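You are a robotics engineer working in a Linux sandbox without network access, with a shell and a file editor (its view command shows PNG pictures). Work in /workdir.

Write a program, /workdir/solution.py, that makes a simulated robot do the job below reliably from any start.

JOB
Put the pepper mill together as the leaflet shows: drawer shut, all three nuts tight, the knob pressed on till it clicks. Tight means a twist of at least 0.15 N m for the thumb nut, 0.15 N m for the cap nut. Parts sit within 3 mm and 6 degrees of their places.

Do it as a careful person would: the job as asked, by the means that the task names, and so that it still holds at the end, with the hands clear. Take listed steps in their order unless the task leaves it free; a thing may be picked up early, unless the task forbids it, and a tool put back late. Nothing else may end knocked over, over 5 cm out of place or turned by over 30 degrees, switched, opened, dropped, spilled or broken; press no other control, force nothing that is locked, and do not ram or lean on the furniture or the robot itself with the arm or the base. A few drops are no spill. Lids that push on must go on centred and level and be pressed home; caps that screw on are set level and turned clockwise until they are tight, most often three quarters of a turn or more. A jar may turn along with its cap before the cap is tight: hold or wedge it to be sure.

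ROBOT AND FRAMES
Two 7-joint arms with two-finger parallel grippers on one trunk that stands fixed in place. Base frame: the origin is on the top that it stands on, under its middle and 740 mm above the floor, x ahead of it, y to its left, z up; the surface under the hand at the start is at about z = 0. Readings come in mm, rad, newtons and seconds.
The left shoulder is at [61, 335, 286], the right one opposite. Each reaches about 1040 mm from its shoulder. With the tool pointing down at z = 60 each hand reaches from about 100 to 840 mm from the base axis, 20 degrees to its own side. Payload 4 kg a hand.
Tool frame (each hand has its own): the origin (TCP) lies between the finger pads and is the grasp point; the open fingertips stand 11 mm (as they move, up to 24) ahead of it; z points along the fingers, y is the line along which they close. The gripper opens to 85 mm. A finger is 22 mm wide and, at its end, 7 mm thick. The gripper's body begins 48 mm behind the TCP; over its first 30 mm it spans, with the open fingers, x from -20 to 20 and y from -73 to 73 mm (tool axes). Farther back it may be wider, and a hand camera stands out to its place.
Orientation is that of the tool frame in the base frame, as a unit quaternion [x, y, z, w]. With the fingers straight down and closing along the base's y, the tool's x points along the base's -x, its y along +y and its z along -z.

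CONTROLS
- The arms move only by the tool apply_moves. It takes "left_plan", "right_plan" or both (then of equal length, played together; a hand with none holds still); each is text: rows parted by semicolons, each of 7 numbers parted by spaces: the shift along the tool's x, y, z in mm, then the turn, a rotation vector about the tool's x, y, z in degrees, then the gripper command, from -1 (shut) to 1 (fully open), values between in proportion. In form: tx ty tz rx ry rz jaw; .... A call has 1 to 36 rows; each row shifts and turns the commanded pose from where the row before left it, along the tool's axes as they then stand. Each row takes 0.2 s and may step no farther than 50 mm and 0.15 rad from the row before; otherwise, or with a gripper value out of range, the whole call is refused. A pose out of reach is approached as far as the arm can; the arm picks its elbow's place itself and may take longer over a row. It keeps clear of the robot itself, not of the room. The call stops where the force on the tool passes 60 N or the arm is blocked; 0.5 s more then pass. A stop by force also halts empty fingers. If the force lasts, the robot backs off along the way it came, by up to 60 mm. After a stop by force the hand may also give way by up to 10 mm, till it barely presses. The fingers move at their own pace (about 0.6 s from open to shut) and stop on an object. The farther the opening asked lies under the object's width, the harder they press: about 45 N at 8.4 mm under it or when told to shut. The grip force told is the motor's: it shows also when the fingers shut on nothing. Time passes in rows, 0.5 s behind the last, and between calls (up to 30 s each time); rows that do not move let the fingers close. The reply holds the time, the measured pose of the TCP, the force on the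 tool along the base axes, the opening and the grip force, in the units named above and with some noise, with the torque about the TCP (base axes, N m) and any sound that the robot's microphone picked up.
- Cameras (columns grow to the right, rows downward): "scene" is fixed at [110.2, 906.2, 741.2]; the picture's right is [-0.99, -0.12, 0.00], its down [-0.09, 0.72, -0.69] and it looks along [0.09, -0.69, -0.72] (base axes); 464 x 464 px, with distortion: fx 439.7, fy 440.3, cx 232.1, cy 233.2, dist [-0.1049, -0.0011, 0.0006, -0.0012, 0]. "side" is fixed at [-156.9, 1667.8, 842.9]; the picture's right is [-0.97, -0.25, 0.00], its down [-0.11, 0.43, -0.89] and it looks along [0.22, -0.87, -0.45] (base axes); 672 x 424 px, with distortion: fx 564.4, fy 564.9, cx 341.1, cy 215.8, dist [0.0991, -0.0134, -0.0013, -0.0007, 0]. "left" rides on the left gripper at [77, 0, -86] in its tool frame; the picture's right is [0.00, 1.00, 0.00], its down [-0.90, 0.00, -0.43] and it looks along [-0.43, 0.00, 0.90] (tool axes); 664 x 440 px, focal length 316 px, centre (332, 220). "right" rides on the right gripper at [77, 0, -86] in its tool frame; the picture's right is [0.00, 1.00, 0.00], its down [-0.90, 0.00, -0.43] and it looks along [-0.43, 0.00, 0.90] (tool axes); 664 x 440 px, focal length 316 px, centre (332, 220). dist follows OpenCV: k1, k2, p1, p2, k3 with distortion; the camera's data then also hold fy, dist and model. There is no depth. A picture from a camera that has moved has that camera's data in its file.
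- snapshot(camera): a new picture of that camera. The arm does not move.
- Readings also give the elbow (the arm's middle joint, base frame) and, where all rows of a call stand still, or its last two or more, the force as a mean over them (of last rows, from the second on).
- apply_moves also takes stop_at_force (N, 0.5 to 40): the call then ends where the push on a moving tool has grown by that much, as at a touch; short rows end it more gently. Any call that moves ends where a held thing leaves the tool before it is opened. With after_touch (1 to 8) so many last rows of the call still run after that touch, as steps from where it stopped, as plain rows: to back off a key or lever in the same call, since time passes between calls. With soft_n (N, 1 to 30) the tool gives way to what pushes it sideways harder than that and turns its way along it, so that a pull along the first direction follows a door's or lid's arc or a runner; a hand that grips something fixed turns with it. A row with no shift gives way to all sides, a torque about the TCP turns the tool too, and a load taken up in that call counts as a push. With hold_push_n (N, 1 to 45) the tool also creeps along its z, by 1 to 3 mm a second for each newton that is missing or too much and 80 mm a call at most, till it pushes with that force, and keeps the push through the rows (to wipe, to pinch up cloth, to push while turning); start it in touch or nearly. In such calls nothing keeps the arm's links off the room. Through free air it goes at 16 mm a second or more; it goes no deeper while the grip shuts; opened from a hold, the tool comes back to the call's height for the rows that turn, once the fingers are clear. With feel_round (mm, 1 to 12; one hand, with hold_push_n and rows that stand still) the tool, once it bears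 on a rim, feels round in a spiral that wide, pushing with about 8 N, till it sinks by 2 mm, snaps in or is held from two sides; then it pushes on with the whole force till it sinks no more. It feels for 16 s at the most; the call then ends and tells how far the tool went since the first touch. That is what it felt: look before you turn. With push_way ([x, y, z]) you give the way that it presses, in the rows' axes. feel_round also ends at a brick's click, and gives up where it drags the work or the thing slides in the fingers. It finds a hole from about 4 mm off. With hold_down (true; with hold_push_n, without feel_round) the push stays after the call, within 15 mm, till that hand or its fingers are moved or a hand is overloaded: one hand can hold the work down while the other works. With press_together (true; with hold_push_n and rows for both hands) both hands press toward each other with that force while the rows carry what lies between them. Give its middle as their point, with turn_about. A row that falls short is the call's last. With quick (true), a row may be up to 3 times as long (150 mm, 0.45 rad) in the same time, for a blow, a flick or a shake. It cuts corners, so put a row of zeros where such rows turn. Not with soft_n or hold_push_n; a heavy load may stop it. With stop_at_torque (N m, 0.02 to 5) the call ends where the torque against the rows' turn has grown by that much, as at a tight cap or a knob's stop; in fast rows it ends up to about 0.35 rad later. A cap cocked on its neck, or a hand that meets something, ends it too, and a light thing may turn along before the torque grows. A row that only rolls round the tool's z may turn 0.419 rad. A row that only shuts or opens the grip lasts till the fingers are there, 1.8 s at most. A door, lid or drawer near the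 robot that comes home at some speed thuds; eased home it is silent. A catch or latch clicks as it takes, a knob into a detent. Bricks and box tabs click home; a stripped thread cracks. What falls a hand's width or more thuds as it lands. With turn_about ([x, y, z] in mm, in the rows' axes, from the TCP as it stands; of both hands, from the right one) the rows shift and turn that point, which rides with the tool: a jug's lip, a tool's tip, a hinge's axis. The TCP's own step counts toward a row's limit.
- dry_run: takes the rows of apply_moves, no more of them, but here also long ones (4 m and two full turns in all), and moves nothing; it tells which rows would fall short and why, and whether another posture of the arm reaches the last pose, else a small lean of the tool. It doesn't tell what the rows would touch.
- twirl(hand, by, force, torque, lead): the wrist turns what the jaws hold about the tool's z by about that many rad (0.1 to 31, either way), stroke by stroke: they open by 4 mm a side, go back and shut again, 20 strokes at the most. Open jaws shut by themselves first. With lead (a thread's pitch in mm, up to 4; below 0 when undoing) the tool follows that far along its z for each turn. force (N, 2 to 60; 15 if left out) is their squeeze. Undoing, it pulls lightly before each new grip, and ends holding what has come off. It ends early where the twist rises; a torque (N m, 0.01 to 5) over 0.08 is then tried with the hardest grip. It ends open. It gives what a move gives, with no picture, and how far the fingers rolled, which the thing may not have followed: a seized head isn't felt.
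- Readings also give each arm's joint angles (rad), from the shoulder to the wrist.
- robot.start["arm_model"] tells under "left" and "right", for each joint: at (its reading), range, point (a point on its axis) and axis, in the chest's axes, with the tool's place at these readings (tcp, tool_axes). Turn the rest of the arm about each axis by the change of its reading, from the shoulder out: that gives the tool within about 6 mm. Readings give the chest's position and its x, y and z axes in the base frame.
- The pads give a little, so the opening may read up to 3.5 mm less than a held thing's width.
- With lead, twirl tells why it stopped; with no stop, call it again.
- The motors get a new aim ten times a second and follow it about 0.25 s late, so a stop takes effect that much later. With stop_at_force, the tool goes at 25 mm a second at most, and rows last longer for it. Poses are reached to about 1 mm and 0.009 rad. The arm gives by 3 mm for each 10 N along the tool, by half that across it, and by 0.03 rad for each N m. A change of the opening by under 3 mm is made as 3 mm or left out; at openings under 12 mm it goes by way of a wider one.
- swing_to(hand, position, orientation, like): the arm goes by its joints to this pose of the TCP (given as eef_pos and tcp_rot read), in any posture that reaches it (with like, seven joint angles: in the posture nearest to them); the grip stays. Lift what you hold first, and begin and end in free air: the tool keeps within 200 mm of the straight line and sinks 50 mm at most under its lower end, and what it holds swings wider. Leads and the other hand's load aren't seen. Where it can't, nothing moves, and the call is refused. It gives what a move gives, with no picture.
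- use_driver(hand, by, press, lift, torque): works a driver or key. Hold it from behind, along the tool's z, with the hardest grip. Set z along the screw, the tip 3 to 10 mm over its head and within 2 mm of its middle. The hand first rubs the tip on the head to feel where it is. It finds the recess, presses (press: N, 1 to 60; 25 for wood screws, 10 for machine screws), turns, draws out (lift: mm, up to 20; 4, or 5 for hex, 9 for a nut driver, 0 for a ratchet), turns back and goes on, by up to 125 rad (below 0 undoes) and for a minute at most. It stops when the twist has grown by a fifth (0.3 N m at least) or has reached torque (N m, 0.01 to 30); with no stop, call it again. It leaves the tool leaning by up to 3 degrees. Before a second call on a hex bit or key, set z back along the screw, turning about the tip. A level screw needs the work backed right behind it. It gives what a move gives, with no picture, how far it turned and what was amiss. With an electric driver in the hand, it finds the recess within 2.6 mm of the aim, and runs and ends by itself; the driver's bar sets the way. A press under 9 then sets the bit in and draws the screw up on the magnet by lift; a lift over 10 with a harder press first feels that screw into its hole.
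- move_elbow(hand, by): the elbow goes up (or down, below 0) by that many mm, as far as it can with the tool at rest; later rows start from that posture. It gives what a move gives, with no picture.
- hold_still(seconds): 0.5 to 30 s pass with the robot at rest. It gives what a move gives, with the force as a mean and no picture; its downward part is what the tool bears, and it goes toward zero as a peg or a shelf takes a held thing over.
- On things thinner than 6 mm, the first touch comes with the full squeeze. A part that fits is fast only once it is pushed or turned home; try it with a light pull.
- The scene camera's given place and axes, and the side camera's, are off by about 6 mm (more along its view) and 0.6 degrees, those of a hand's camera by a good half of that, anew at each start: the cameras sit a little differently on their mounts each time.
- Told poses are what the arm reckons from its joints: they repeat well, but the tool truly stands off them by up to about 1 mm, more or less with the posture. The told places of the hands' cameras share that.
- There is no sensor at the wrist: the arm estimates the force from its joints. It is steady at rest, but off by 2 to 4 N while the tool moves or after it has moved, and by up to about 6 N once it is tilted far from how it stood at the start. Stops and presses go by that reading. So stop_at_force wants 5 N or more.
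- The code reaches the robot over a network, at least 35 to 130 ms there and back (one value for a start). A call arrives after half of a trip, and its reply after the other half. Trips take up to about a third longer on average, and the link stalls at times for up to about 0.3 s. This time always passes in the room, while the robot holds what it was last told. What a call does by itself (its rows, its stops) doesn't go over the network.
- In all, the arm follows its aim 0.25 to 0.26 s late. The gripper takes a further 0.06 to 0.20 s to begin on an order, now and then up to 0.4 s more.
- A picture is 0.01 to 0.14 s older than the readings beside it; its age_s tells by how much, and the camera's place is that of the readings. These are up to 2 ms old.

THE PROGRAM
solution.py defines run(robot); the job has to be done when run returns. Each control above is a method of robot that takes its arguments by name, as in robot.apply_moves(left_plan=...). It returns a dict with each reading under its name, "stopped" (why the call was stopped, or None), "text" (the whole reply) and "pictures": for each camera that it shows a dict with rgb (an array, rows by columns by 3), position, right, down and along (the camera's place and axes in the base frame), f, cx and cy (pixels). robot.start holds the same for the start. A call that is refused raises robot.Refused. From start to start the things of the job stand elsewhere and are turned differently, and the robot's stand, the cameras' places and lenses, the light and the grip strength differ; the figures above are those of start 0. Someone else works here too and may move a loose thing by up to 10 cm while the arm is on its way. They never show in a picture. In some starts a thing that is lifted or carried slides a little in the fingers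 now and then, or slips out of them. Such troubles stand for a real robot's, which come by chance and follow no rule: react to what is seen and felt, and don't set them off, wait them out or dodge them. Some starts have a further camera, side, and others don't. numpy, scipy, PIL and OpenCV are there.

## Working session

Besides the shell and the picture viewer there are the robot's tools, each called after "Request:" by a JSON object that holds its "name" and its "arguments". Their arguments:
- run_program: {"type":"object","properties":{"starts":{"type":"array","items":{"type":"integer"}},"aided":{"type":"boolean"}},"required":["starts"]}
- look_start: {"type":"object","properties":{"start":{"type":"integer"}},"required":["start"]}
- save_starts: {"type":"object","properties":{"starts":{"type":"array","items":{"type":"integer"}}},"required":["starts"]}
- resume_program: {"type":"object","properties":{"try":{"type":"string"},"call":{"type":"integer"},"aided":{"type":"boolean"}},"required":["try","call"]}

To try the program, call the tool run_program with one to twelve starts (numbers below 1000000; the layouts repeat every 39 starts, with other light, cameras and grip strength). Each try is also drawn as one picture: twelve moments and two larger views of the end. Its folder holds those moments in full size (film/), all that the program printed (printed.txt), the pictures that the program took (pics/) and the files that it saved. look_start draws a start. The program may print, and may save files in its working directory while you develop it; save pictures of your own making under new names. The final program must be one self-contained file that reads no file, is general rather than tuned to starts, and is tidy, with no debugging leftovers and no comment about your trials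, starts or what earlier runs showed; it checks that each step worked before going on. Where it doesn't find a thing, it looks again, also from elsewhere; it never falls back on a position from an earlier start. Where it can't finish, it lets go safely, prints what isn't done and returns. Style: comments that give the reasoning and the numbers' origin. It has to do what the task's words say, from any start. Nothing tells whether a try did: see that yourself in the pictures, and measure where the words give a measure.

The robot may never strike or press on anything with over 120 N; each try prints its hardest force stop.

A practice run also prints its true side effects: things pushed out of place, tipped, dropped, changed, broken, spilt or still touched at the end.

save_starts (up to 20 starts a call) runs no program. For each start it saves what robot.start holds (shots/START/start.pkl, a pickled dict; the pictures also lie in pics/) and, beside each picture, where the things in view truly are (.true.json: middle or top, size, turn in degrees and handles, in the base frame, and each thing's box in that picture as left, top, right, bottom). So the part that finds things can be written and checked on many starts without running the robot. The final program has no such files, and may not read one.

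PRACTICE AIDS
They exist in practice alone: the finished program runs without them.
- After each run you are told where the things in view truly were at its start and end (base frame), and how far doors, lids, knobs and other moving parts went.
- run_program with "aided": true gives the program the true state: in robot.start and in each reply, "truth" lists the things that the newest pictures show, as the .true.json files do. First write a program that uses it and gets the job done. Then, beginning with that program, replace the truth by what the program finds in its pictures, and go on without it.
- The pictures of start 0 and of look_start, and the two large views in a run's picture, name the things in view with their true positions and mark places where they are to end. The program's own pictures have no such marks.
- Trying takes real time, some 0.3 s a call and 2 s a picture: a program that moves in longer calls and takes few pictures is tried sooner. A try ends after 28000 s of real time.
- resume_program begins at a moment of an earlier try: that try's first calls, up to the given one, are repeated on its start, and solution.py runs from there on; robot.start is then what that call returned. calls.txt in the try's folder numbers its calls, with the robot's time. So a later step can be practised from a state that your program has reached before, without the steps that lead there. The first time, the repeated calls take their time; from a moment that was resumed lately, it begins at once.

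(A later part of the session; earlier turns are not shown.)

```bash
cd /workdir; mkdir -p dev; cat > dev/lay.py <<'E'
import json,glob,pickle,numpy as np,sys
from PIL import Image
def truth(s):
    T={}
    for f in sorted(glob.glob(f'/workdir/shots/{s}/pics/*.true.json')):
        for t in json.load(open(f))['things']:
            T[(t['name'],tuple(t['centre']))]=t
    return list(T.values())
if __name__=='__main__':
  for s in range(40):
    d=pickle.load(open(f'shots/{s}/start.pkl','rb'))
    print(s,'L',d['left_eef_pos'],'R',d['right_eef_pos'],'scene',d['pictures']['scene']['position'],d['pictures']['scene']['rgb'].shape,d['pictures']['left']['rgb'].shape,round(d['pictures']['left']['f']),list(d['pictures']),d['chest position'])
    print('   ',' | '.join(f"{t['name']} {[int(x) for x in t['centre']]} {[int(x) for x in t['size']]} y{int(t['yaw'])}"+(f" t{t['tilt']}" if t['tilt'] else '') for t in sorted(truth(s),key=lambda t:t['name'])))
E
python3 dev/lay.py
```

```text
0 L [414.2, 470.6, 289.0] R [370.9, 62.2, 329.6] scene [110.2 906.2 741.2] (464, 464, 3) (440, 664, 3) 316 ['scene', 'right', 'left', 'side'] [0.1, 0.0, 286.0]
    bridge bar [396, 92, 5] [114, 22, 10] y119 | burr shaft [228, 17, 46] [27, 27, 91] y-129 | cap nut [384, -95, 10] [22, 22, 19] y74 | crank [243, 101, 12] [89, 22, 24] y91 | hopper [219, -244, 15] [72, 72, 30] y-151 | leaflet [565, 198, 133] [420, 193, 265] y-94 | mill case [334, 337, 61] [124, 124, 121] y29 | mill drawer [101, 544, 20] [98, 124, 40] y-172 | ring burr [164, -27, 11] [40, 40, 22] y-10 | spacer sleeve [263, 559, 9] [18, 18, 17] y147 | thumb nut [342, 476, 7] [22, 22, 14] y-129 | thumb nut [157, 344, 7] [22, 22, 14] y-161 | wooden knob [265, -163, 15] [26, 26, 30] y-7
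1 L [519.2, 351.0, 313.9] R [373.3, -47.5, 287.3] scene [-376.3 -409.9 1199.2] (464, 464, 3) (440, 664, 3) 316 ['scene', 'right', 'left', 'side'] [-0.0, -0.1, 285.9]
    bridge bar [438, 344, 5] [114, 22, 10] y-7 | burr shaft [282, 144, 46] [27, 27, 91] y-112 | cap nut [366, -107, 10] [22, 22, 19] y163 | crank [138, 17, 12] [89, 22, 24] y-123 | hopper [231, -198, 15] [72, 72, 30] y173 | leaflet [547, 21, 133] [420, 193, 265] y-91 | mill case [93, -130, 61] [124, 124, 121] y81 | mill drawer [276, 316, 20] [98, 124, 40] y-79 | ring burr [248, 35, 11] [40, 40, 22] y69 | spacer sleeve [309, 215, 9] [18, 18, 17] y76 | thumb nut [416, 432, 7] [22, 22, 14] y78 | thumb nut [137, 128, 7] [22, 22, 14] y-12 | wooden knob [228, -68, 15] [26, 26, 30] y-73
2 L [430.1, 162.8, 272.8] R [472.4, -268.0, 351.8] scene [319.7 630.7 641.8] (464, 464, 3) (440, 664, 3) 316 ['scene', 'right', 'left', 'side'] [-0.1, -0.1, 285.7]
    bridge bar [391, 158, 5] [114, 22, 10] y124 | burr shaft [351, -207, 46] [27, 27, 91] y18 | cap nut [176, -447, 10] [22, 22, 19] y-153 | crank [286, -416, 12] [89, 22, 24] y106 | hopper [86, -129, 15] [72, 72, 30] y-80 | leaflet [566, -127, 133] [420, 193, 265] y-92 | mill case [235, -81, 61] [124, 124, 121] y28 | mill drawer [174, 106, 20] [98, 124, 40] y10 | ring burr [399, -295, 11] [40, 40, 22] y142 | spacer sleeve [270, 200, 9] [18, 18, 17] y-94 | thumb nut [84, 227, 7] [22, 22, 14] y-27 | thumb nut [301, 96, 7] [22, 22, 14] y8 | wooden knob [31, -229, 15] [26, 26, 30] y-82
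3 L [459.4, -16.7, 379.6] R [389.3, -491.5, 374.8] scene [-290.6  462.5  767.6] (464, 464, 3) (440, 664, 3) 316 ['scene', 'right', 'left', 'side'] [0.1, 0.1, 285.7]
    bridge bar [469, 160, 5] [114, 22, 10] y-8 | burr shaft [257, -289, 46] [27, 27, 91] y-1 | cap nut [131, -198, 10] [22, 22, 19] y-104 | crank [159, -483, 12] [89, 22, 24] y-43 | hopper [269, -406, 15] [72, 72, 30] y72 | leaflet [516, -212, 133] [420, 193, 265] y-88 | mill case [295, -141, 61] [124, 124, 121] y74 | mill drawer [185, 103, 20] [98, 124, 40] y-162 | ring burr [177, -99, 11] [40, 40, 22] y25 | spacer sleeve [187, -158, 9] [18, 18, 17] y-35 | thumb nut [474, 81, 7] [22, 22, 14] y-144 | thumb nut [79, 101, 7] [22, 22, 14] y110 | wooden knob [280, -534, 15] [26, 26, 30] y149
4 L [457.5, 43.5, 380.2] R [440.3, -319.1, 293.5] scene [-78.  259.6 912.2] (464, 464, 3) (440, 664, 3) 316 ['scene', 'right', 'left', 'side'] [-0.0, -0.1, 285.7]
    bridge bar [-104, -51, 5] [114, 22, 10] y109 | burr shaft [185, -234, 46] [27, 27, 91] y33 | cap nut [298, -399, 10] [22, 22, 19] y-122 | crank [408, -374, 12] [89, 22, 24] y-55 | hopper [619, -268, 15] [72, 72, 30] y76 | leaflet [483, 5, 133] [420, 193, 265] y-47 | mill case [352, -205, 61] [124, 124, 121] y17 | mill drawer [193, -78, 20] [98, 124, 40] y143 | ring burr [282, -320, 11] [40, 40, 22] y158 | spacer sleeve [210, 172, 9] [18, 18, 17] y79 | thumb nut [59, -79, 7] [22, 22, 14] y80 | thumb nut [70, 176, 7] [22, 22, 14] y78 | wooden knob [354, -446, 15] [26, 26, 30] y66
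5 L [367.2, 80.9, 359.4] R [521.4, -396.1, 279.5] scene [215.1 628.2 720.5] (464, 464, 3) (440, 664, 3) 316 ['scene', 'right', 'left', 'side'] [-0.2, -0.0, 285.8]
    bridge bar [480, -162, 5] [114, 22, 10] y-92 | burr shaft [197, -77, 46] [27, 27, 91] y-53 | cap nut [323, -270, 10] [22, 22, 19] y138 | crank [303, -473, 12] [89, 22, 24] y59 | hopper [202, -257, 15] [72, 72, 30] y49 | leaflet [621, -78, 133] [420, 193, 265] y-93 | mill case [373, -164, 61] [124, 124, 121] y-83 | mill drawer [218, 227, 20] [98, 124, 40] y-8 | ring burr [512, -437, 11] [40, 40, 22] y-135 | spacer sleeve [376, -64, 9] [18, 18, 17] y25 | thumb nut [461, 164, 7] [22, 22, 14] y-162 | thumb nut [303, 207, 7] [22, 22, 14] y179 | wooden knob [146, -455, 15] [26, 26, 30] y-124
6 L [419.1, 346.6, 343.3] R [443.8, -119.7, 276.6] scene [ 257.3 1146.3  790. ] (464, 464, 3) (440, 664, 3) 316 ['scene', 'right', 'left', 'side'] [-0.0, -0.1, 285.7]
    bridge bar [351, 19, 5] [114, 22, 10] y-63 | burr shaft [468, -282, 46] [27, 27, 91] y65 | cap nut [348, -232, 10] [22, 22, 19] y71 | crank [213, -273, 12] [89, 22, 24] y-148 | hopper [378, -119, 15] [72, 72, 30] y163 | leaflet [624, 47, 133] [420, 193, 265] y-92 | mill case [210, -33, 61] [124, 124, 121] y2 | mill drawer [342, 265, 20] [98, 124, 40] y-64 | ring burr [151, -156, 11] [40, 40, 22] y-116 | spacer sleeve [354, 430, 9] [18, 18, 17] y123 | thumb nut [188, 240, 7] [22, 22, 14] y68 | thumb nut [479, 246, 7] [22, 22, 14] y158 | wooden knob [417, 88, 15] [26, 26, 30] y93
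7 L [459.5, -18.2, 365.3] R [388.4, -474.2, 299.7] scene [-167.2 -954.7 1142.9] (464, 464, 3) (440, 664, 3) 316 ['scene', 'right', 'left', 'side'] [-0.2, 0.1, 285.7]
    bridge bar [142, 136, 5] [114, 22, 10] y71 | burr shaft [188, -554, 46] [27, 27, 91] y-32 | cap nut [102, -452, 10] [22, 22, 19] y105 | crank [460, -524, 12] [89, 22, 24] y4 | hopper [347, -418, 15] [72, 72, 30] y158 | leaflet [563, -197, 133] [420, 193, 265] y-91 | mill case [287, -242, 61] [124, 124, 121] y139 | mill drawer [304, -58, 20] [98, 124, 40] y-86 | ring burr [227, -391, 11] [40, 40, 22] y-105 | spacer sleeve [143, 44, 9] [18, 18, 17] y-101 | thumb nut [348, 40, 7] [22, 22, 14] y125 | thumb nut [190, -128, 7] [22, 22, 14] y92 | wooden knob [367, -534, 15] [26, 26, 30] y76
8 L [474.7, 497.5, 298.4] R [376.2, -2.0, 270.7] scene [-736.2 -201.5  849.9] (464, 464, 3) (440, 664, 3) 316 ['scene', 'right', 'left', 'side'] [-0.0, -0.1, 285.7]
    bridge bar [540, 230, 5] [114, 22, 10] y15 | burr shaft [206, -117, 46] [27, 27, 91] y46 | cap nut [73, 52, 10] [22, 22, 19] y-69 | crank [368, 0, 12] [89, 22, 24] y24 | hopper [-63, 118, 15] [72, 72, 30] y-173 | leaflet [574, -23, 133] [420, 193, 265] y-136 | mill case [324, 172, 61] [124, 124, 121] y-41 | mill drawer [446, 332, 20] [98, 124, 40] y-62 | ring burr [203, 2, 11] [40, 40, 22] y139 | spacer sleeve [498, 441, 9] [18, 18, 17] y-20 | thumb nut [404, 79, 7] [22, 22, 14] y-71 | thumb nut [703, 199, 7] [22, 22, 14] y98 | wooden knob [142, -174, 15] [26, 26, 30] y-148
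9 L [444.3, 119.3, 289.7] R [495.7, -223.0, 298.5] scene [-169.   666.4 1099.8] (464, 464, 3) (440, 664, 3) 316 ['scene', 'right', 'left', 'side'] [0.0, 0.0, 285.8]
    bridge bar [301, -9, 5] [114, 22, 10] y2 | burr shaft [247, -73, 46] [27, 27, 91] y64 | cap nut [206, -492, 10] [22, 22, 19] y159 | crank [199, -251, 12] [89, 22, 24] y-12 | hopper [378, -292, 15] [72, 72, 30] y-45 | leaflet [601, -236, 133] [420, 193, 265] y-93 | mill case [394, -150, 61] [124, 124, 121] y-179 | mill drawer [289, 255, 20] [98, 124, 40] y-12 | ring burr [447, -407, 11] [40, 40, 22] y69 | spacer sleeve [258, 43, 9] [18, 18, 17] y-96 | thumb nut [405, 117, 7] [22, 22, 14] y-24 | thumb nut [435, 204, 7] [22, 22, 14] y-2 | wooden knob [348, -398, 15] [26, 26, 30] y8
10 L [407.7, 212.2, 360.7] R [366.2, -86.2, 341.4] scene [-350.2  445.8  781.8] (464, 464, 3) (440, 664, 3) 316 ['scene', 'right', 'left', 'side'] [0.1, 0.0, 285.9]
    bridge bar [170, 283, 5] [114, 22, 10] y98 | burr shaft [51, -223, 46] [27, 27, 91] y-164 | cap nut [161, -25, 10] [22, 22, 19] y-96 | crank [332, -210, 12] [89, 22, 24] y167 | hopper [195, -304, 15] [72, 72, 30] y-1 | leaflet [525, -31, 133] [420, 193, 265] y-91 | mill case [302, -60, 61] [124, 124, 121] y72 | mill drawer [235, 128, 20] [98, 124, 40] y160 | ring burr [103, -51, 11] [40, 40, 22] y-4 | spacer sleeve [103, 196, 9] [18, 18, 17] y178 | thumb nut [354, 117, 7] [22, 22, 14] y122 | thumb nut [351, 259, 7] [22, 22, 14] y76 | wooden knob [333, -318, 15] [26, 26, 30] y180
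11 L [459.5, 17.0, 373.6] R [401.5, -481.4, 285.8] scene [ -103.  -1011.3  1114.1] (464, 464, 3) (440, 664, 3) 316 ['scene', 'right', 'left', 'side'] [-0.1, 0.0, 285.9]
    bridge bar [215, 247, 5] [114, 22, 10] y4 | burr shaft [217, -547, 46] [27, 27, 91] y-161 | cap nut [281, -318, 10] [22, 22, 19] y150 | crank [469, -522, 12] [89, 22, 24] y-152 | hopper [237, -419, 15] [72, 72, 30] y-64 | leaflet [631, -77, 133] [420, 193, 265] y-90 | mill case [371, -197, 61] [124, 124, 121] y76 | mill drawer [220, 71, 20] [98, 124, 40] y-15 | ring burr [239, -142, 11] [40, 40, 22] y-120 | spacer sleeve [477, 22, 9] [18, 18, 17] y-7 | thumb nut [554, 212, 7] [22, 22, 14] y73 | thumb nut [462, 101, 7] [22, 22, 14] y-20 | wooden knob [312, -85, 15] [26, 26, 30] y39
12 L [459.8, -12.0, 378.7] R [476.3, -376.9, 298.8] scene [-504.2   61.6  665.1] (464, 464, 3) (440, 664, 3) 316 ['scene', 'right', 'left', 'side'] [0.0, 0.0, 285.9]
    bridge bar [230, 58, 5] [114, 22, 10] y-61 | burr shaft [505, -270, 46] [27, 27, 91] y-117 | cap nut [478, -176, 10] [22, 22, 19] y5 | crank [649, -243, 12] [89, 22, 24] y-112 | hopper [491, -392, 15] [72, 72, 30] y139 | leaflet [482, 19, 133] [420, 193, 265] y-45 | mill case [311, -145, 61] [124, 124, 121] y-41 | mill drawer [158, -60, 20] [98, 124, 40] y-163 | ring burr [379, -388, 11] [40, 40, 22] y-173 | spacer sleeve [130, 213, 9] [18, 18, 17] y52 | thumb nut [4, -151, 7] [22, 22, 14] y179 | thumb nut [175, -200, 7] [22, 22, 14] y-116 | wooden knob [133, -256, 15] [26, 26, 30] y-128
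13 L [422.0, 342.8, 329.5] R [375.5, -25.2, 304.3] scene [-423.4  -19.9  863.4] (464, 464, 3) (440, 664, 3) 316 ['scene', 'right', 'left', 'side'] [0.0, 0.0, 285.8]
    bridge bar [509, 161, 5] [114, 22, 10] y-145 | burr shaft [115, -248, 46] [27, 27, 91] y42 | cap nut [321, 331, 10] [22, 22, 19] y101 | crank [184, 123, 12] [89, 22, 24] y155 | hopper [150, -121, 15] [72, 72, 30] y39 | leaflet [530, -48, 133] [420, 193, 265] y-135 | mill case [339, 87, 61] [124, 124, 121] y137 | mill drawer [461, 272, 20] [98, 124, 40] y134 | ring burr [262, -38, 11] [40, 40, 22] y-161 | spacer sleeve [238, 191, 9] [18, 18, 17] y-109 | thumb nut [699, 222, 7] [22, 22, 14] y152 | thumb nut [586, 289, 7] [22, 22, 14] y97 | wooden knob [168, -227, 15] [26, 26, 30] y-160
14 L [456.7, 49.4, 380.2] R [426.2, -337.0, 297.6] scene [-366.7  597.4 1094.3] (464, 464, 3) (440, 664, 3) 316 ['scene', 'right', 'left', 'side'] [-0.3, -0.0, 285.8]
    bridge bar [493, 202, 5] [114, 22, 10] y36 | burr shaft [342, -389, 46] [27, 27, 91] y-156 | cap nut [374, -102, 10] [22, 22, 19] y-104 | crank [319, -306, 12] [89, 22, 24] y94 | hopper [195, -229, 15] [72, 72, 30] y-82 | leaflet [560, -99, 133] [420, 193, 265] y-91 | mill case [225, -91, 61] [124, 124, 121] y82 | mill drawer [202, 112, 20] [98, 124, 40] y-129 | ring burr [493, -403, 11] [40, 40, 22] y66 | spacer sleeve [344, 71, 9] [18, 18, 17] y26 | thumb nut [226, 328, 7] [22, 22, 14] y-149 | thumb nut [344, 128, 7] [22, 22, 14] y-137 | wooden knob [331, -38, 15] [26, 26, 30] y128
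15 L [539.4, 66.8, 281.3] R [503.9, -409.1, 315.8] scene [ 351.8 -999.6  656.8] (464, 464, 3) (440, 664, 3) 316 ['scene', 'right', 'left', 'side'] [0.1, 0.0, 285.9]
    bridge bar [436, 196, 5] [114, 22, 10] y-127 | burr shaft [106, -206, 46] [27, 27, 91] y-144 | cap nut [74, -448, 10] [22, 22, 19] y-6 | crank [321, -517, 12] [89, 22, 24] y110 | hopper [289, -393, 15] [72, 72, 30] y-96 | leaflet [577, -282, 133] [420, 193, 265] y-88 | mill case [302, -210, 61] [124, 124, 121] y-28 | mill drawer [221, -27, 20] [98, 124, 40] y6 | ring burr [191, -431, 11] [40, 40, 22] y51 | spacer sleeve [305, 63, 9] [18, 18, 17] y-131 | thumb nut [125, -103, 7] [22, 22, 14] y45 | thumb nut [467, -5, 7] [22, 22, 14] y10 | wooden knob [172, -506, 15] [26, 26, 30] y108
16 L [451.7, -84.9, 302.8] R [453.7, -600.3, 283.8] scene [-563.6  172.2 1014.9] (464, 464, 3) (440, 664, 3) 316 ['scene', 'right', 'left', 'side'] [0.1, -0.1, 285.9]
    bridge bar [411, -138, 5] [114, 22, 10] y-58 | burr shaft [179, -192, 46] [27, 27, 91] y-78 | cap nut [502, -359, 10] [22, 22, 19] y-12 | crank [343, -423, 12] [89, 22, 24] y103 | hopper [572, -470, 15] [72, 72, 30] y151 | leaflet [445, 82, 133] [420, 193, 265] y-44 | mill case [247, -279, 61] [124, 124, 121] y-148 | mill drawer [215, -8, 20] [98, 124, 40] y167 | ring burr [654, -239, 11] [40, 40, 22] y4 | spacer sleeve [101, 103, 9] [18, 18, 17] y76 | thumb nut [120, 62, 7] [22, 22, 14] y170 | thumb nut [51, 80, 7] [22, 22, 14] y-59 | wooden knob [535, -261, 15] [26, 26, 30] y-8
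17 L [451.9, 84.2, 279.9] R [382.7, -256.8, 363.1] scene [385.3 568.4 801.1] (464, 464, 3) (440, 664, 3) 316 ['scene', 'right', 'left', 'side'] [0.1, 0.1, 285.7]
    bridge bar [180, 300, 5] [114, 22, 10] y-97 | burr shaft [20, -215, 46] [27, 27, 91] y131 | cap nut [267, -398, 10] [22, 22, 19] y-39 | crank [350, -289, 12] [89, 22, 24] y65 | hopper [239, -232, 15] [72, 72, 30] y119 | leaflet [510, -171, 133] [420, 193, 265] y-91 | mill case [277, -79, 61] [124, 124, 121] y-8 | mill drawer [131, 108, 20] [98, 124, 40] y101 | ring burr [122, -34, 11] [40, 40, 22] y81 | spacer sleeve [297, 58, 9] [18, 18, 17] y-83 | thumb nut [259, 241, 7] [22, 22, 14] y-127 | thumb nut [257, 151, 7] [22, 22, 14] y-162 | wooden knob [149, -349, 15] [26, 26, 30] y-61
18 L [410.4, 356.8, 318.8] R [374.8, -31.8, 344.4] scene [ 464.7 -612.8  633.2] (464, 464, 3) (440, 664, 3) 316 ['scene', 'right', 'left', 'side'] [-0.0, 0.1, 285.6]
    bridge bar [543, 378, 5] [114, 22, 10] y-91 | burr shaft [411, -20, 46] [27, 27, 91] y-106 | cap nut [118, 84, 10] [22, 22, 19] y-169 | crank [305, -232, 12] [89, 22, 24] y161 | hopper [307, -46, 15] [72, 72, 30] y142 | leaflet [601, 93, 133] [420, 193, 265] y-88 | mill case [332, 197, 61] [124, 124, 121] y-94 | mill drawer [304, 486, 20] [98, 124, 40] y-61 | ring burr [137, 143, 11] [40, 40, 22] y48 | spacer sleeve [389, 307, 9] [18, 18, 17] y-106 | thumb nut [189, 331, 7] [22, 22, 14] y130 | thumb nut [462, 40, 7] [22, 22, 14] y-43 | wooden knob [223, 144, 15] [26, 26, 30] y-4
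19 L [391.1, 490.3, 368.7] R [370.3, 66.0, 277.5] scene [ 275.  1343.  1012.5] (464, 464, 3) (440, 664, 3) 316 ['scene', 'right', 'left', 'side'] [-0.2, -0.1, 285.7]
    bridge bar [556, 450, 5] [114, 22, 10] y86 | burr shaft [111, 174, 46] [27, 27, 91] y-77 | cap nut [200, 249, 10] [22, 22, 19] y14 | crank [-61, 157, 12] [89, 22, 24] y-151 | hopper [158, 4, 15] [72, 72, 30] y28 | leaflet [471, 36, 133] [420, 193, 265] y-136 | mill case [267, 134, 61] [124, 124, 121] y38 | mill drawer [463, 348, 20] [98, 124, 40] y39 | ring burr [300, 328, 11] [40, 40, 22] y-52 | spacer sleeve [391, 507, 9] [18, 18, 17] y166 | thumb nut [340, 400, 7] [22, 22, 14] y156 | thumb nut [319, 623, 7] [22, 22, 14] y-143 | wooden knob [13, 110, 15] [26, 26, 30] y135
< truncated lines 41-42 >
...270, 12] [89, 22, 24] y51 | hopper [208, -422, 15] [72, 72, 30] y-37 | leaflet [566, -111, 133] [420, 193, 265] y-85 | mill case [239, -121, 61] [124, 124, 121] y53 | mill drawer [187, 59, 20] [98, 124, 40] y115 | ring burr [306, -452, 11] [40, 40, 22] y-24 | spacer sleeve [297, 54, 9] [18, 18, 17] y-86 | thumb nut [317, 182, 7] [22, 22, 14] y-32 | thumb nut [417, 266, 7] [22, 22, 14] y-54 | wooden knob [266, -327, 15] [26, 26, 30] y-2
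21 L [443.8, 119.6, 276.7] R [402.3, -222.8, 373.1] scene [-38.9 321.  936.1] (464, 464, 3) (440, 664, 3) 316 ['scene', 'right', 'left', 'side'] [0.2, -0.2, 285.8]
    bridge bar [409, 88, 5] [114, 22, 10] y-99 | burr shaft [400, -257, 46] [27, 27, 91] y-48 | cap nut [321, -300, 10] [22, 22, 19] y-42 | crank [349, -395, 12] [89, 22, 24] y55 | hopper [179, -434, 15] [72, 72, 30] y129 | leaflet [569, -144, 133] [420, 193, 265] y-90 | mill case [324, -129, 61] [124, 124, 121] y-87 | mill drawer [196, 37, 20] [98, 124, 40] y117 | ring burr [380, -534, 11] [40, 40, 22] y16 | spacer sleeve [339, 62, 9] [18, 18, 17] y168 | thumb nut [156, 232, 7] [22, 22, 14] y-177 | thumb nut [293, 281, 7] [22, 22, 14] y-161 | wooden knob [280, -397, 15] [26, 26, 30] y40
22 L [459.1, -14.3, 375.3] R [451.9, -435.5, 365.8] scene [-256.4  448.5  702.2] (464, 464, 3) (440, 664, 3) 316 ['scene', 'right', 'left', 'side'] [0.0, 0.1, 285.8]
    bridge bar [360, 176, 5] [114, 22, 10] y-116 | burr shaft [183, -363, 46] [27, 27, 91] y35 | cap nut [217, -168, 10] [22, 22, 19] y177 | crank [532, -486, 12] [89, 22, 24] y-123 | hopper [132, -459, 15] [72, 72, 30] y127 | leaflet [552, -200, 133] [420, 193, 265] y-90 | mill case [357, -273, 61] [124, 124, 121] y5 | mill drawer [298, -62, 20] [98, 124, 40] y-75 | ring burr [392, -395, 11] [40, 40, 22] y61 | spacer sleeve [360, 81, 9] [18, 18, 17] y61 | thumb nut [405, -31, 7] [22, 22, 14] y-73 | thumb nut [275, 86, 7] [22, 22, 14] y-65 | wooden knob [143, -160, 15] [26, 26, 30] y-143
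23 L [445.6, 310.9, 275.3] R [372.2, -54.0, 342.9] scene [ 34.9 446.4 867.3] (464, 464, 3) (440, 664, 3) 316 ['scene', 'right', 'left', 'side'] [-0.1, 0.1, 285.8]
    bridge bar [332, 205, 5] [114, 22, 10] y-7 | burr shaft [420, 39, 46] [27, 27, 91] y82 | cap nut [370, -483, 10] [22, 22, 19] y23 | crank [517, -332, 12] [89, 22, 24] y24 | hopper [324, -243, 15] [72, 72, 30] y-137 | leaflet [625, -59, 133] [420, 193, 265] y-92 | mill case [294, -57, 61] [124, 124, 121] y-112 | mill drawer [114, 169, 20] [98, 124, 40] y120 | ring burr [239, -459, 11] [40, 40, 22] y-156 | spacer sleeve [435, 191, 9] [18, 18, 17] y-31 | thumb nut [172, -33, 7] [22, 22, 14] y-72 | thumb nut [241, 189, 7] [22, 22, 14] y-131 | wooden knob [312, -344, 15] [26, 26, 30] y-142
24 L [410.8, 207.4, 287.7] R [429.4, -164.8, 331.2] scene [-216.4  506.   926.1] (464, 464, 3) (440, 664, 3) 316 ['scene', 'right', 'left', 'side'] [-0.1, 0.1, 285.7]
    bridge bar [386, 318, 5] [114, 22, 10] y67 | burr shaft [216, -293, 46] [27, 27, 91] y107 | cap nut [163, -323, 10] [22, 22, 19] y134 | crank [88, -192, 12] [89, 22, 24] y167 | hopper [312, -205, 15] [72, 72, 30] y-171 | leaflet [576, -72, 133] [420, 193, 265] y-91 | mill case [222, -72, 61] [124, 124, 121] y0 | mill drawer [182, 69, 20] [98, 124, 40] y92 | ring burr [388, -53, 11] [40, 40, 22] y40 | spacer sleeve [23, 193, 9] [18, 18, 17] y-10 | thumb nut [395, 54, 7] [22, 22, 14] y-158 | thumb nut [247, 322, 7] [22, 22, 14] y116 | wooden knob [301, -282, 15] [26, 26, 30] y-68
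25 L [433.3, 155.5, 314.0] R [422.8, -180.8, 320.1] scene [-215.2  319.6  862.3] (464, 464, 3) (440, 664, 3) 316 ['scene', 'right', 'left', 'side'] [0.1, 0.1, 285.7]
    bridge bar [315, 269, 5] [114, 22, 10] y-37 | burr shaft [339, -117, 46] [27, 27, 91] y-179 | cap nut [202, -178, 10] [22, 22, 19] y-101 | crank [438, -260, 12] [89, 22, 24] y-17 | hopper [326, -320, 15] [72, 72, 30] y165 | leaflet [622, -186, 133] [420, 193, 265] y-87 | mill case [222, -45, 61] [124, 124, 121] y-92 | mill drawer [500, 175, 20] [98, 124, 40] y-98 | ring burr [453, -404, 11] [40, 40, 22] y-49 | spacer sleeve [208, 107, 9] [18, 18, 17] y34 | thumb nut [465, -118, 7] [22, 22, 14] y-144 | thumb nut [367, -8, 7] [22, 22, 14] y-170 | wooden knob [298, -482, 15] [26, 26, 30] y123
26 L [457.8, -45.4, 379.8] R [450.3, -602.5, 307.9] scene [-357.2  -72.1  796.8] (464, 464, 3) (440, 664, 3) 316 ['scene', 'right', 'left', 'side'] [-0.1, -0.0, 286.1]
    bridge bar [-17, -165, 5] [114, 22, 10] y-147 | burr shaft [267, -348, 46] [27, 27, 91] y53 | cap nut [544, -255, 10] [22, 22, 19] y72 | crank [359, -302, 12] [89, 22, 24] y-95 | hopper [416, -518, 15] [72, 72, 30] y168 | leaflet [498, 32, 133] [420, 193, 265] y-46 | mill case [217, -204, 61] [124, 124, 121] y155 | mill drawer [129, -73, 20] [98, 124, 40] y-54 | ring burr [394, -136, 11] [40, 40, 22] y-118 | spacer sleeve [116, 78, 9] [18, 18, 17] y36 | thumb nut [277, -105, 7] [22, 22, 14] y-156 | thumb nut [196, 102, 7] [22, 22, 14] y-159 | wooden knob [498, -286, 15] [26, 26, 30] y70
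27 L [456.8, 603.9, 300.3] R [375.7, 20.3, 379.7] scene [-453.1 -178.8  671. ] (464, 464, 3) (440, 664, 3) 316 ['scene', 'right', 'left', 'side'] [-0.0, -0.1, 285.8]
    bridge bar [345, 200, 5] [114, 22, 10] y-21 | burr shaft [272, -25, 46] [27, 27, 91] y137 | cap nut [225, -82, 10] [22, 22, 19] y-51 | crank [124, 178, 12] [89, 22, 24] y53 | hopper [2, 167, 15] [72, 72, 30] y125 | leaflet [514, 11, 133] [420, 193, 265] y-135 | mill case [253, 108, 61] [124, 124, 121] y135 | mill drawer [428, 290, 20] [98, 124, 40] y-135 | ring burr [-33, -106, 11] [40, 40, 22] y-20 | spacer sleeve [262, 260, 9] [18, 18, 17] y-89 | thumb nut [312, 293, 7] [22, 22, 14] y5 | thumb nut [381, 382, 7] [22, 22, 14] y12 | wooden knob [187, -122, 15] [26, 26, 30] y84
28 L [412.0, 204.5, 346.2] R [499.4, -214.8, 305.0] scene [ 383.5 -818.9  672.3] (464, 464, 3) (440, 664, 3) 316 ['scene', 'right', 'left', 'side'] [-0.2, -0.0, 285.8]
    bridge bar [343, 167, 5] [114, 22, 10] y-158 | burr shaft [173, -72, 46] [27, 27, 91] y-164 | cap nut [457, -360, 10] [22, 22, 19] y-170 | crank [430, -428, 12] [89, 22, 24] y21 | hopper [181, -295, 15] [72, 72, 30] y-39 | leaflet [539, -19, 133] [420, 193, 265] y-86 | mill case [341, -158, 61] [124, 124, 121] y-171 | mill drawer [207, 37, 20] [98, 124, 40] y128 | ring burr [211, -170, 11] [40, 40, 22] y-44 | spacer sleeve [353, 104, 9] [18, 18, 17] y-88 | thumb nut [432, 245, 7] [22, 22, 14] y-32 | thumb nut [169, 287, 7] [22, 22, 14] y-150 | wooden knob [109, -178, 15] [26, 26, 30] y-26
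29 L [459.5, 12.4, 380.6] R [374.7, -266.1, 332.2] scene [-152.2 -480.2  819.5] (464, 464, 3) (440, 664, 3) 316 ['scene', 'right', 'left', 'side'] [-0.0, -0.1, 285.8]
    bridge bar [303, 401, 5] [114, 22, 10] y-12 | burr shaft [111, -211, 46] [27, 27, 91] y-146 | cap nut [421, -148, 10] [22, 22, 19] y110 | crank [458, -39, 12] [89, 22, 24] y-73 | hopper [530, -223, 15] [72, 72, 30] y158 | leaflet [614, 86, 133] [420, 193, 265] y-90 | mill case [191, -91, 61] [124, 124, 121] y-80 | mill drawer [327, 228, 20] [98, 124, 40] y-141 | ring burr [362, -152, 11] [40, 40, 22] y-162 | spacer sleeve [336, -1, 9] [18, 18, 17] y123 | thumb nut [178, 143, 7] [22, 22, 14] y96 | thumb nut [373, 39, 7] [22, 22, 14] y-5 | wooden knob [334, -62, 15] [26, 26, 30] y81
30 L [455.4, 63.2, 380.0] R [350.1, -298.7, 370.8] scene [-195.4  163.1  794.1] (464, 464, 3) (440, 664, 3) 316 ['scene', 'right', 'left', 'side'] [0.1, 0.2, 285.9]
    bridge bar [238, -200, 5] [114, 22, 10] y133 | burr shaft [463, -259, 46] [27, 27, 91] y105 | cap nut [482, -400, 10] [22, 22, 19] y14 | crank [579, -315, 12] [89, 22, 24] y-12 | hopper [433, -135, 15] [72, 72, 30] y-37 | leaflet [497, 83, 133] [420, 193, 265] y-43 | mill case [338, -40, 61] [124, 124, 121] y32 | mill drawer [164, 65, 20] [98, 124, 40] y154 | ring burr [375, -429, 11] [40, 40, 22] y167 | spacer sleeve [358, -158, 9] [18, 18, 17] y-41 | thumb nut [259, -161, 7] [22, 22, 14] y131 | thumb nut [102, -46, 7] [22, 22, 14] y-48 | wooden knob [528, -198, 15] [26, 26, 30] y95
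31 L [459.8, 2.6, 380.4] R [510.0, -371.7, 317.7] scene [-117.1  400.7  822.3] (464, 464, 3) (440, 664, 3) 316 ['scene', 'right', 'left', 'side'] [-0.2, -0.1, 285.9]
    bridge bar [316, 131, 5] [114, 22, 10] y-120 | burr shaft [72, -134, 46] [27, 27, 91] y-117 | cap nut [274, -456, 10] [22, 22, 19] y-1 | crank [152, -377, 12] [89, 22, 24] y-101 | hopper [307, -339, 15] [72, 72, 30] y-64 | leaflet [486, -266, 133] [420, 193, 265] y-92 | mill case [201, -185, 61] [124, 124, 121] y-4 | mill drawer [178, 38, 20] [98, 124, 40] y-157 | ring burr [217, -481, 11] [40, 40, 22] y179 | spacer sleeve [221, 208, 9] [18, 18, 17] y5 | thumb nut [320, 35, 7] [22, 22, 14] y-99 | thumb nut [318, -41, 7] [22, 22, 14] y18 | wooden knob [-48, -317, 15] [26, 26, 30] y100
32 L [455.9, 60.7, 379.9] R [459.6, -290.4, 283.0] scene [ 541.7  692.9 1081. ] (464, 464, 3) (440, 664, 3) 316 ['scene', 'right', 'left', 'side'] [-0.1, 0.0, 286.0]
    bridge bar [313, 172, 5] [114, 22, 10] y-96 | burr shaft [427, -322, 46] [27, 27, 91] y79 | cap nut [171, -289, 10] [22, 22, 19] y-73 | crank [353, -457, 12] [89, 22, 24] y137 | hopper [299, -279, 15] [72, 72, 30] y-179 | leaflet [614, -174, 133] [420, 193, 265] y-92 | mill case [379, -143, 61] [124, 124, 121] y3 | mill drawer [212, -14, 20] [98, 124, 40] y-120 | ring burr [180, -385, 11] [40, 40, 22] y-143 | spacer sleeve [452, -28, 9] [18, 18, 17] y142 | thumb nut [453, 157, 7] [22, 22, 14] y58 | thumb nut [149, 193, 7] [22, 22, 14] y-178 | wooden knob [463, -264, 15] [26, 26, 30] y-114
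33 L [438.4, 137.9, 350.8] R [407.1, -214.3, 347.2] scene [ 297.8 -811.6  642.1] (464, 464, 3) (440, 664, 3) 316 ['scene', 'right', 'left', 'side'] [-0.2, 0.2, 285.9]
    bridge bar [353, 101, 5] [114, 22, 10] y20 | burr shaft [324, -333, 46] [27, 27, 91] y32 | cap nut [454, -87, 10] [22, 22, 19] y-7 | crank [385, -304, 12] [89, 22, 24] y-97 | hopper [241, -347, 15] [72, 72, 30] y83 | leaflet [609, 40, 133] [420, 193, 265] y-91 | mill case [317, -78, 61] [124, 124, 121] y-171 | mill drawer [202, 302, 20] [98, 124, 40] y103 | ring burr [119, -112, 11] [40, 40, 22] y-95 | spacer sleeve [263, 72, 9] [18, 18, 17] y61 | thumb nut [181, 63, 7] [22, 22, 14] y28 | thumb nut [471, 377, 7] [22, 22, 14] y15 | wooden knob [196, -100, 15] [26, 26, 30] y120
34 L [540.5, 60.0, 316.1] R [467.4, -278.6, 271.1] scene [-417.8 -764.7 1122.3] (464, 464, 3) (440, 664, 3) 316 ['scene', 'right', 'left', 'side'] [-0.1, -0.2, 285.8]
    bridge bar [334, -25, 5] [114, 22, 10] y38 | burr shaft [276, -346, 46] [27, 27, 91] y63 | cap nut [467, -348, 10] [22, 22, 19] y56 | crank [390, -329, 12] [89, 22, 24] y-25 | hopper [93, -153, 15] [72, 72, 30] y-37 | leaflet [553, -74, 133] [420, 193, 265] y-92 | mill case [285, -187, 61] [124, 124, 121] y-129 | mill drawer [190, 11, 20] [98, 124, 40] y-141 | ring burr [149, -480, 11] [40, 40, 22] y-141 | spacer sleeve [187, 130, 9] [18, 18, 17] y-156 | thumb nut [256, 182, 7] [22, 22, 14] y166 | thumb nut [495, 277, 7] [22, 22, 14] y70 | wooden knob [213, -429, 15] [26, 26, 30] y-177
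35 L [363.2, 100.4, 349.9] R [428.0, -166.9, 332.2] scene [ 132.7 -762.2  701.6] (464, 464, 3) (440, 664, 3) 316 ['scene', 'right', 'left', 'side'] [-0.0, 0.1, 285.9]
    bridge bar [222, 176, 5] [114, 22, 10] y114 | burr shaft [408, -86, 46] [27, 27, 91] y46 | cap nut [160, -292, 10] [22, 22, 19] y130 | crank [359, -19, 12] [89, 22, 24] y26 | hopper [453, -333, 15] [72, 72, 30] y54 | leaflet [616, 39, 133] [420, 193, 265] y-86 | mill case [198, -122, 61] [124, 124, 121] y-27 | mill drawer [419, 398, 20] [98, 124, 40] y176 | ring burr [197, 76, 11] [40, 40, 22] y-175 | spacer sleeve [360, 193, 9] [18, 18, 17] y10 | thumb nut [415, 159, 7] [22, 22, 14] y-126 | thumb nut [325, 48, 7] [22, 22, 14] y-86 | wooden knob [368, -327, 15] [26, 26, 30] y57
36 L [418.2, 467.2, 320.5] R [375.3, 30.8, 292.4] scene [399.2 946.1 689.7] (464, 464, 3) (440, 664, 3) 316 ['scene', 'right', 'left', 'side'] [0.0, -0.0, 285.8]
    bridge bar [565, 338, 5] [114, 22, 10] y-124 | burr shaft [44, 81, 46] [27, 27, 91] y59 | cap nut [261, 79, 10] [22, 22, 19] y49 | crank [190, 9, 12] [89, 22, 24] y76 | hopper [24, -134, 15] [72, 72, 30] y126 | leaflet [542, -40, 133] [420, 193, 265] y-136 | mill case [472, 203, 61] [124, 124, 121] y12 | mill drawer [288, 272, 20] [98, 124, 40] y164 | ring burr [344, 99, 11] [40, 40, 22] y140 | spacer sleeve [486, 447, 9] [18, 18, 17] y108 | thumb nut [551, 453, 7] [22, 22, 14] y168 | thumb nut [489, 358, 7] [22, 22, 14] y-133 | wooden knob [289, 5, 15] [26, 26, 30] y162
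37 L [438.1, 139.8, 309.4] R [420.0, -188.4, 375.9] scene [-255.6  407.5 1213.3] (464, 464, 3) (440, 664, 3) 316 ['scene', 'right', 'left', 'side'] [-0.1, -0.1, 285.8]
    bridge bar [364, 83, 5] [114, 22, 10] y-103 | burr shaft [383, -234, 46] [27, 27, 91] y-127 | cap nut [440, -342, 10] [22, 22, 19] y16 | crank [224, -273, 12] [89, 22, 24] y136 | hopper [396, -92, 15] [72, 72, 30] y80 | leaflet [566, -79, 133] [420, 193, 265] y-87 | mill case [238, -73, 61] [124, 124, 121] y93 | mill drawer [136, 97, 20] [98, 124, 40] y88 | ring burr [253, -371, 11] [40, 40, 22] y51 | spacer sleeve [236, 182, 9] [18, 18, 17] y69 | thumb nut [527, 196, 7] [22, 22, 14] y51 | thumb nut [317, 173, 7] [22, 22, 14] y1 | wooden knob [203, -174, 15] [26, 26, 30] y-73
38 L [442.5, 127.2, 338.0] R [496.8, -220.5, 309.0] scene [-280.8  536.6 1184.4] (464, 464, 3) (440, 664, 3) 316 ['scene', 'right', 'left', 'side'] [0.2, 0.0, 285.8]
    bridge bar [480, 115, 5] [114, 22, 10] y-102 | burr shaft [432, -308, 46] [27, 27, 91] y-86 | cap nut [450, -106, 10] [22, 22, 19] y164 | crank [190, -229, 12] [89, 22, 24] y10 | hopper [328, -288, 15] [72, 72, 30] y88 | leaflet [625, -98, 133] [420, 193, 265] y-89 | mill case [352, -72, 61] [124, 124, 121] y-91 | mill drawer [285, 210, 20] [98, 124, 40] y-18 | ring burr [221, 13, 11] [40, 40, 22] y-33 | spacer sleeve [166, 283, 9] [18, 18, 17] y-150 | thumb nut [396, 205, 7] [22, 22, 14] y103 | thumb nut [349, 84, 7] [22, 22, 14] y109 | wooden knob [213, -417, 15] [26, 26, 30] y148
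39 L [437.5, 612.4, 282.3] R [369.9, 68.8, 303.0] scene [ 201.3 1136.7 1079.3] (464, 464, 3) (440, 664, 3) 316 ['scene', 'right', 'left', 'side'] [0.4, 0.1, 285.7]
    bridge bar [396, 92, 5] [114, 22, 10] y119 | burr shaft [228, 17, 46] [27, 27, 91] y-129 | cap nut [384, -95, 10] [22, 22, 19] y74 | crank [243, 101, 12] [89, 22, 24] y91 | hopper [219, -244, 15] [72, 72, 30] y-151 | leaflet [565, 198, 133] [420, 193, 265] y-94 | mill case [334, 337, 61] [124, 124, 121] y29 | mill drawer [101, 544, 20] [98, 124, 40] y-172 | ring burr [164, -27, 11] [40, 40, 22] y-10 | spacer sleeve [263, 559, 9] [18, 18, 17] y147 | thumb nut [342, 476, 7] [22, 22, 14] y-129 | thumb nut [157, 344, 7] [22, 22, 14] y-161 | wooden knob [265, -163, 15] [26, 26, 30] y-7
```

```bash
cd /workdir; cat > dev/mont.py <<'E'
import sys
from PIL import Image, ImageDraw
def mont(files,out,cols=3,scale=1.0,label=True):
    ims=[Image.open(f).convert('RGB') if isinstance(f,str) else Image.fromarray(f) for f in files]
    ims=[i.resize((int(i.width*scale),int(i.height*scale)),Image.LANCZOS) for i in ims]
    w=max(i.width for i in ims);h=max(i.height for i in ims)
    M=Image.new('RGB',(w*cols,h*((len(ims)+cols-1)//cols)))
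    for k,i in enumerate(ims):
        if label: ImageDraw.Draw(i).text((2,2),'/'.join(files[k].split('/')[-3:]) if isinstance(files[k],str) else str(k),fill=(255,255,0))
        M.paste(i,(k%cols*w,k//cols*h))
    M.save(out)
if __name__=='__main__':
    mont(sys.argv[4:],sys.argv[1],int(sys.argv[2]),float(sys.argv[3]))
E
python3 dev/mont.py pics/m.png 4 0.8 shots/{1,2,3,4,5,6,7,8,9,10,12,13}/pics/000_scene.png
cat > solution.py <<'E'
import numpy as np
from scipy.spatial.transform import Rotation as Rot
def run(robot):
    st=[robot.start]
    def go(hand,p,R,jaw=1):
        s=st[0]
        p0=np.array(s[hand+'_eef_pos']);R0=Rot.from_quat(s[hand+'_tcp_rot'])
        rv=(R0.inv()*R).as_rotvec()
        n=int(max(np.linalg.norm(p-p0)/40,np.linalg.norm(rv)/0.13))+1
        rows=[]
        for i in range(n):
            Ri=R0*Rot.from_rotvec(rv*i/n)
            d=Ri.inv().apply((p-p0)/n)
            rows.append(' '.join('%.4f'%x for x in [*d,*np.degrees(rv/n),jaw]))
        r=robot.apply_moves(**{hand+'_plan':';'.join(rows)})
        print(r['text'], list(r['pictures']), list(r))
        st[0]=r
    def cam(hand,c,along,down):
        along=np.array(along,float);along/=np.linalg.norm(along)
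        down=np.array(down,float);down-=along*(down@along);down/=np.linalg.norm(down)
        right=np.cross(down,along)
        C=np.array([right,down,along]).T
        T=np.array([[0,1,0],[-.903,0,-.43],[-.43,0,.903]]).T
        R=Rot.from_matrix(C@T.T)
        go(hand,np.array(c)-R.apply([77,0,-86]),R)
        r=robot.snapshot(camera=hand)
        print(r['text'],list(r))
    n=np.array([-0.82,0.057,0.57]);up=np.array([0.57,-0.04,0.82]);w=np.array([0.07,1,0])
    c=np.array([560,198,133])
    go('left',np.array([400,600,350.]),Rot.from_quat([0,1,0,0]))
    cam('right',c+n*330+up*40,-n,up)
    for a,b in [(-130,90),(0,90),(130,90),(130,-10),(0,-10),(-130,-10)]:
        cam('right',c+n*190+up*b+w*a,-n,up)
E
```

```text
(no output)
```

View /workdir/pics/m.png

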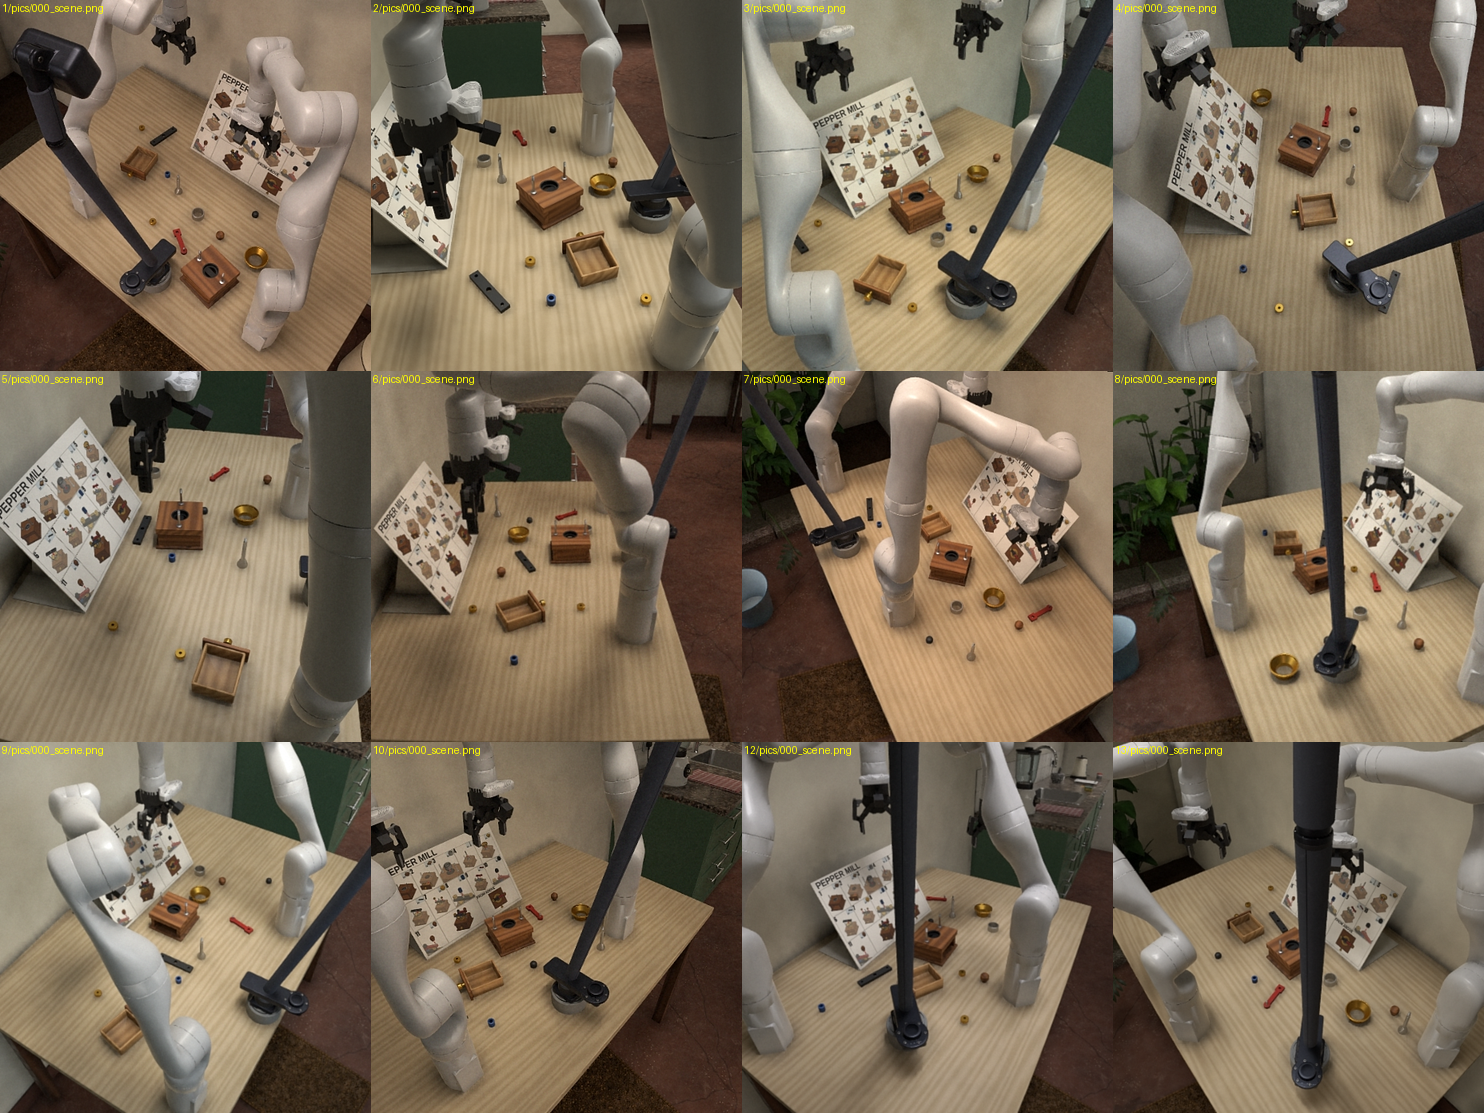

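Request:
{"name": "run_program", "arguments": {"starts": [0], "aided": true}}

```text
start 0: the program ran to its end; ended at 17 s after 15 calls; force stops 0; side effects: none; picture: runs/003_start0/film.png
truly, at the start (base frame, mm): mill case middle [334.0, 337.0, 61.0], turned 29.0 degrees; mill drawer middle [101.0, 544.0, 20.0], turned -172.0 degrees; ring burr middle [164.0, -27.0, 11.0], turned -10.0 degrees; burr shaft middle [228.0, 17.0, 46.0], turned -129.0 degrees; hopper middle [219.0, -244.0, 15.0], turned -151.0 degrees; bridge bar middle [396.0, 92.0, 5.0], turned 119.0 degrees; spacer sleeve middle [263.0, 559.0, 9.0], turned 147.0 degrees; crank middle [243.0, 101.0, 12.0], turned 91.0 degrees; thumb nut middle [342.0, 476.0, 7.0], turned -129.0 degrees; thumb nut middle [157.0, 344.0, 7.0], turned -161.0 degrees; cap nut middle [384.0, -95.0, 10.0], turned 74.0 degrees; wooden knob middle [265.0, -163.0, 15.0], turned -7.0 degrees; leaflet middle [565.0, 198.0, 133.0], turned -94.0 degrees
truly, at the end (base frame, mm): mill case middle [334.0, 337.0, 61.0], turned 29.0 degrees; mill drawer middle [101.0, 544.0, 20.0], turned -172.0 degrees; ring burr middle [164.0, -27.0, 11.0], turned -10.0 degrees; burr shaft middle [228.0, 17.0, 46.0], turned -129.0 degrees; hopper middle [219.0, -244.0, 15.0], turned -151.0 degrees; bridge bar middle [396.0, 92.0, 5.0], turned 119.0 degrees; spacer sleeve middle [263.0, 559.0, 9.0], turned 147.0 degrees; crank middle [243.0, 101.0, 12.0], turned 91.0 degrees; thumb nut middle [342.0, 476.0, 7.0], turned -129.0 degrees; thumb nut middle [157.0, 344.0, 7.0], turned -161.0 degrees; cap nut middle [384.0, -95.0, 10.0], turned 74.0 degrees; wooden knob middle [265.0, -163.0, 15.0], turned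 -7.0 degrees; leaflet middle [565.0, 198.0, 133.0], turned -94.0 degrees
ictures']
time_s: 14.9
left_eef_pos: [399.7, 599.5, 350.1]
left_tcp_rot: [0.001, 1.0, 0.0, 0.001]
left_ft_force: [0.5, 0.6, 0.5]
left_wrist_torque: [0.0, 0.15, 0.12]
left_width: 85.3
left_grasp_force: 0.0
left_joint angles: [-0.182, 0.325, 0.712, 1.393, -0.211, 1.499, -2.258]
left_elbow: [195.3, 362.0, 683.1]
right_eef_pos: [507.9, 201.2, 197.4]
right_tcp_rot: [0.034, 0.965, -0.006, 0.259]
right_ft_force: [0.5, 0.7, 0.4]
right_wrist_torque: [-0.14, 0.21, -0.01]
right_width: 85.3
right_grasp_force: 0.1
right_joint angles: [1.182, 0.853, 0.253, 1.044, 0.316, 1.033, 1.901]
right_elbow: [186.0, -38.1, 560.9]
right joints allow a turn about the tool's z of: [5.585, -1.396]
chest position: [0.1, 0.0, 286.0]
chest axes: [[1.0, 0.0, 0.0], [0.0, 1.0, 0.0], [0.0, 0.0, 1.0]] [] ['stopped', 'text', 'time_s', 'left_eef_pos', 'left_tcp_rot', 'left_ft_force', 'left_wrist_torque', 'left_width', 'left_grasp_force', 'left_joint angles', 'left_elbow', 'right_eef_pos', 'right_tcp_rot', 'right_ft_force', 'right_wrist_torque', 'right_width', 'right_grasp_force', 'right_joint angles', 'right_elbow', "right joints allow a turn about the tool's z of", 'chest position', 'chest axes', 'truth', 'pictures']
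taken ['stopped', 'text', 'taken', 'truth', 'pictures']
time_s: 16.4
left_eef_pos: [399.7, 599.5, 350.1]
left_tcp_rot: [0.001, 1.0, 0.0, 0.001]
left_ft_force: [0.4, 0.6, 0.4]
left_wrist_torque: [-0.01, 0.16, 0.12]
left_width: 85.3
left_grasp_force: 0.1
left_joint angles: [-0.182, 0.325, 0.712, 1.393, -0.213, 1.499, -2.258]
left_elbow: [195.3, 362.0, 683.1]
right_eef_pos: [499.6, 72.1, 197.1]
right_tcp_rot: [0.033, 0.966, -0.007, 0.255]
right_ft_force: [0.5, 0.5, -0.9]
right_wrist_torque: [-0.12, 0.15, 0.08]
right_width: 85.3
right_grasp_force: 0.0
right_joint angles: [1.143, 0.602, 0.297, 1.546, 0.379, 0.754, 1.908]
right_elbow: [165.1, -114.0, 632.1]
right joints allow a turn about the tool's z of: [6.109, -1.396]
chest position: [0.1, 0.0, 286.0]
chest axes: [[1.0, 0.0, 0.0], [0.0, 1.0, 0.0], [0.0, 0.0, 1.0]] [] ['stopped', 'text', 'time_s', 'left_eef_pos', 'left_tcp_rot', 'left_ft_force', 'left_wrist_torque', 'left_width', 'left_grasp_force', 'left_joint angles', 'left_elbow', 'right_eef_pos', 'right_tcp_rot', 'right_ft_force', 'right_wrist_torque', 'right_width', 'right_grasp_force', 'right_joint angles', 'right_elbow', "right joints allow a turn about the tool's z of", 'chest position', 'chest axes', 'truth', 'pictures']
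taken ['stopped', 'text', 'taken', 'truth', 'pictures']
```

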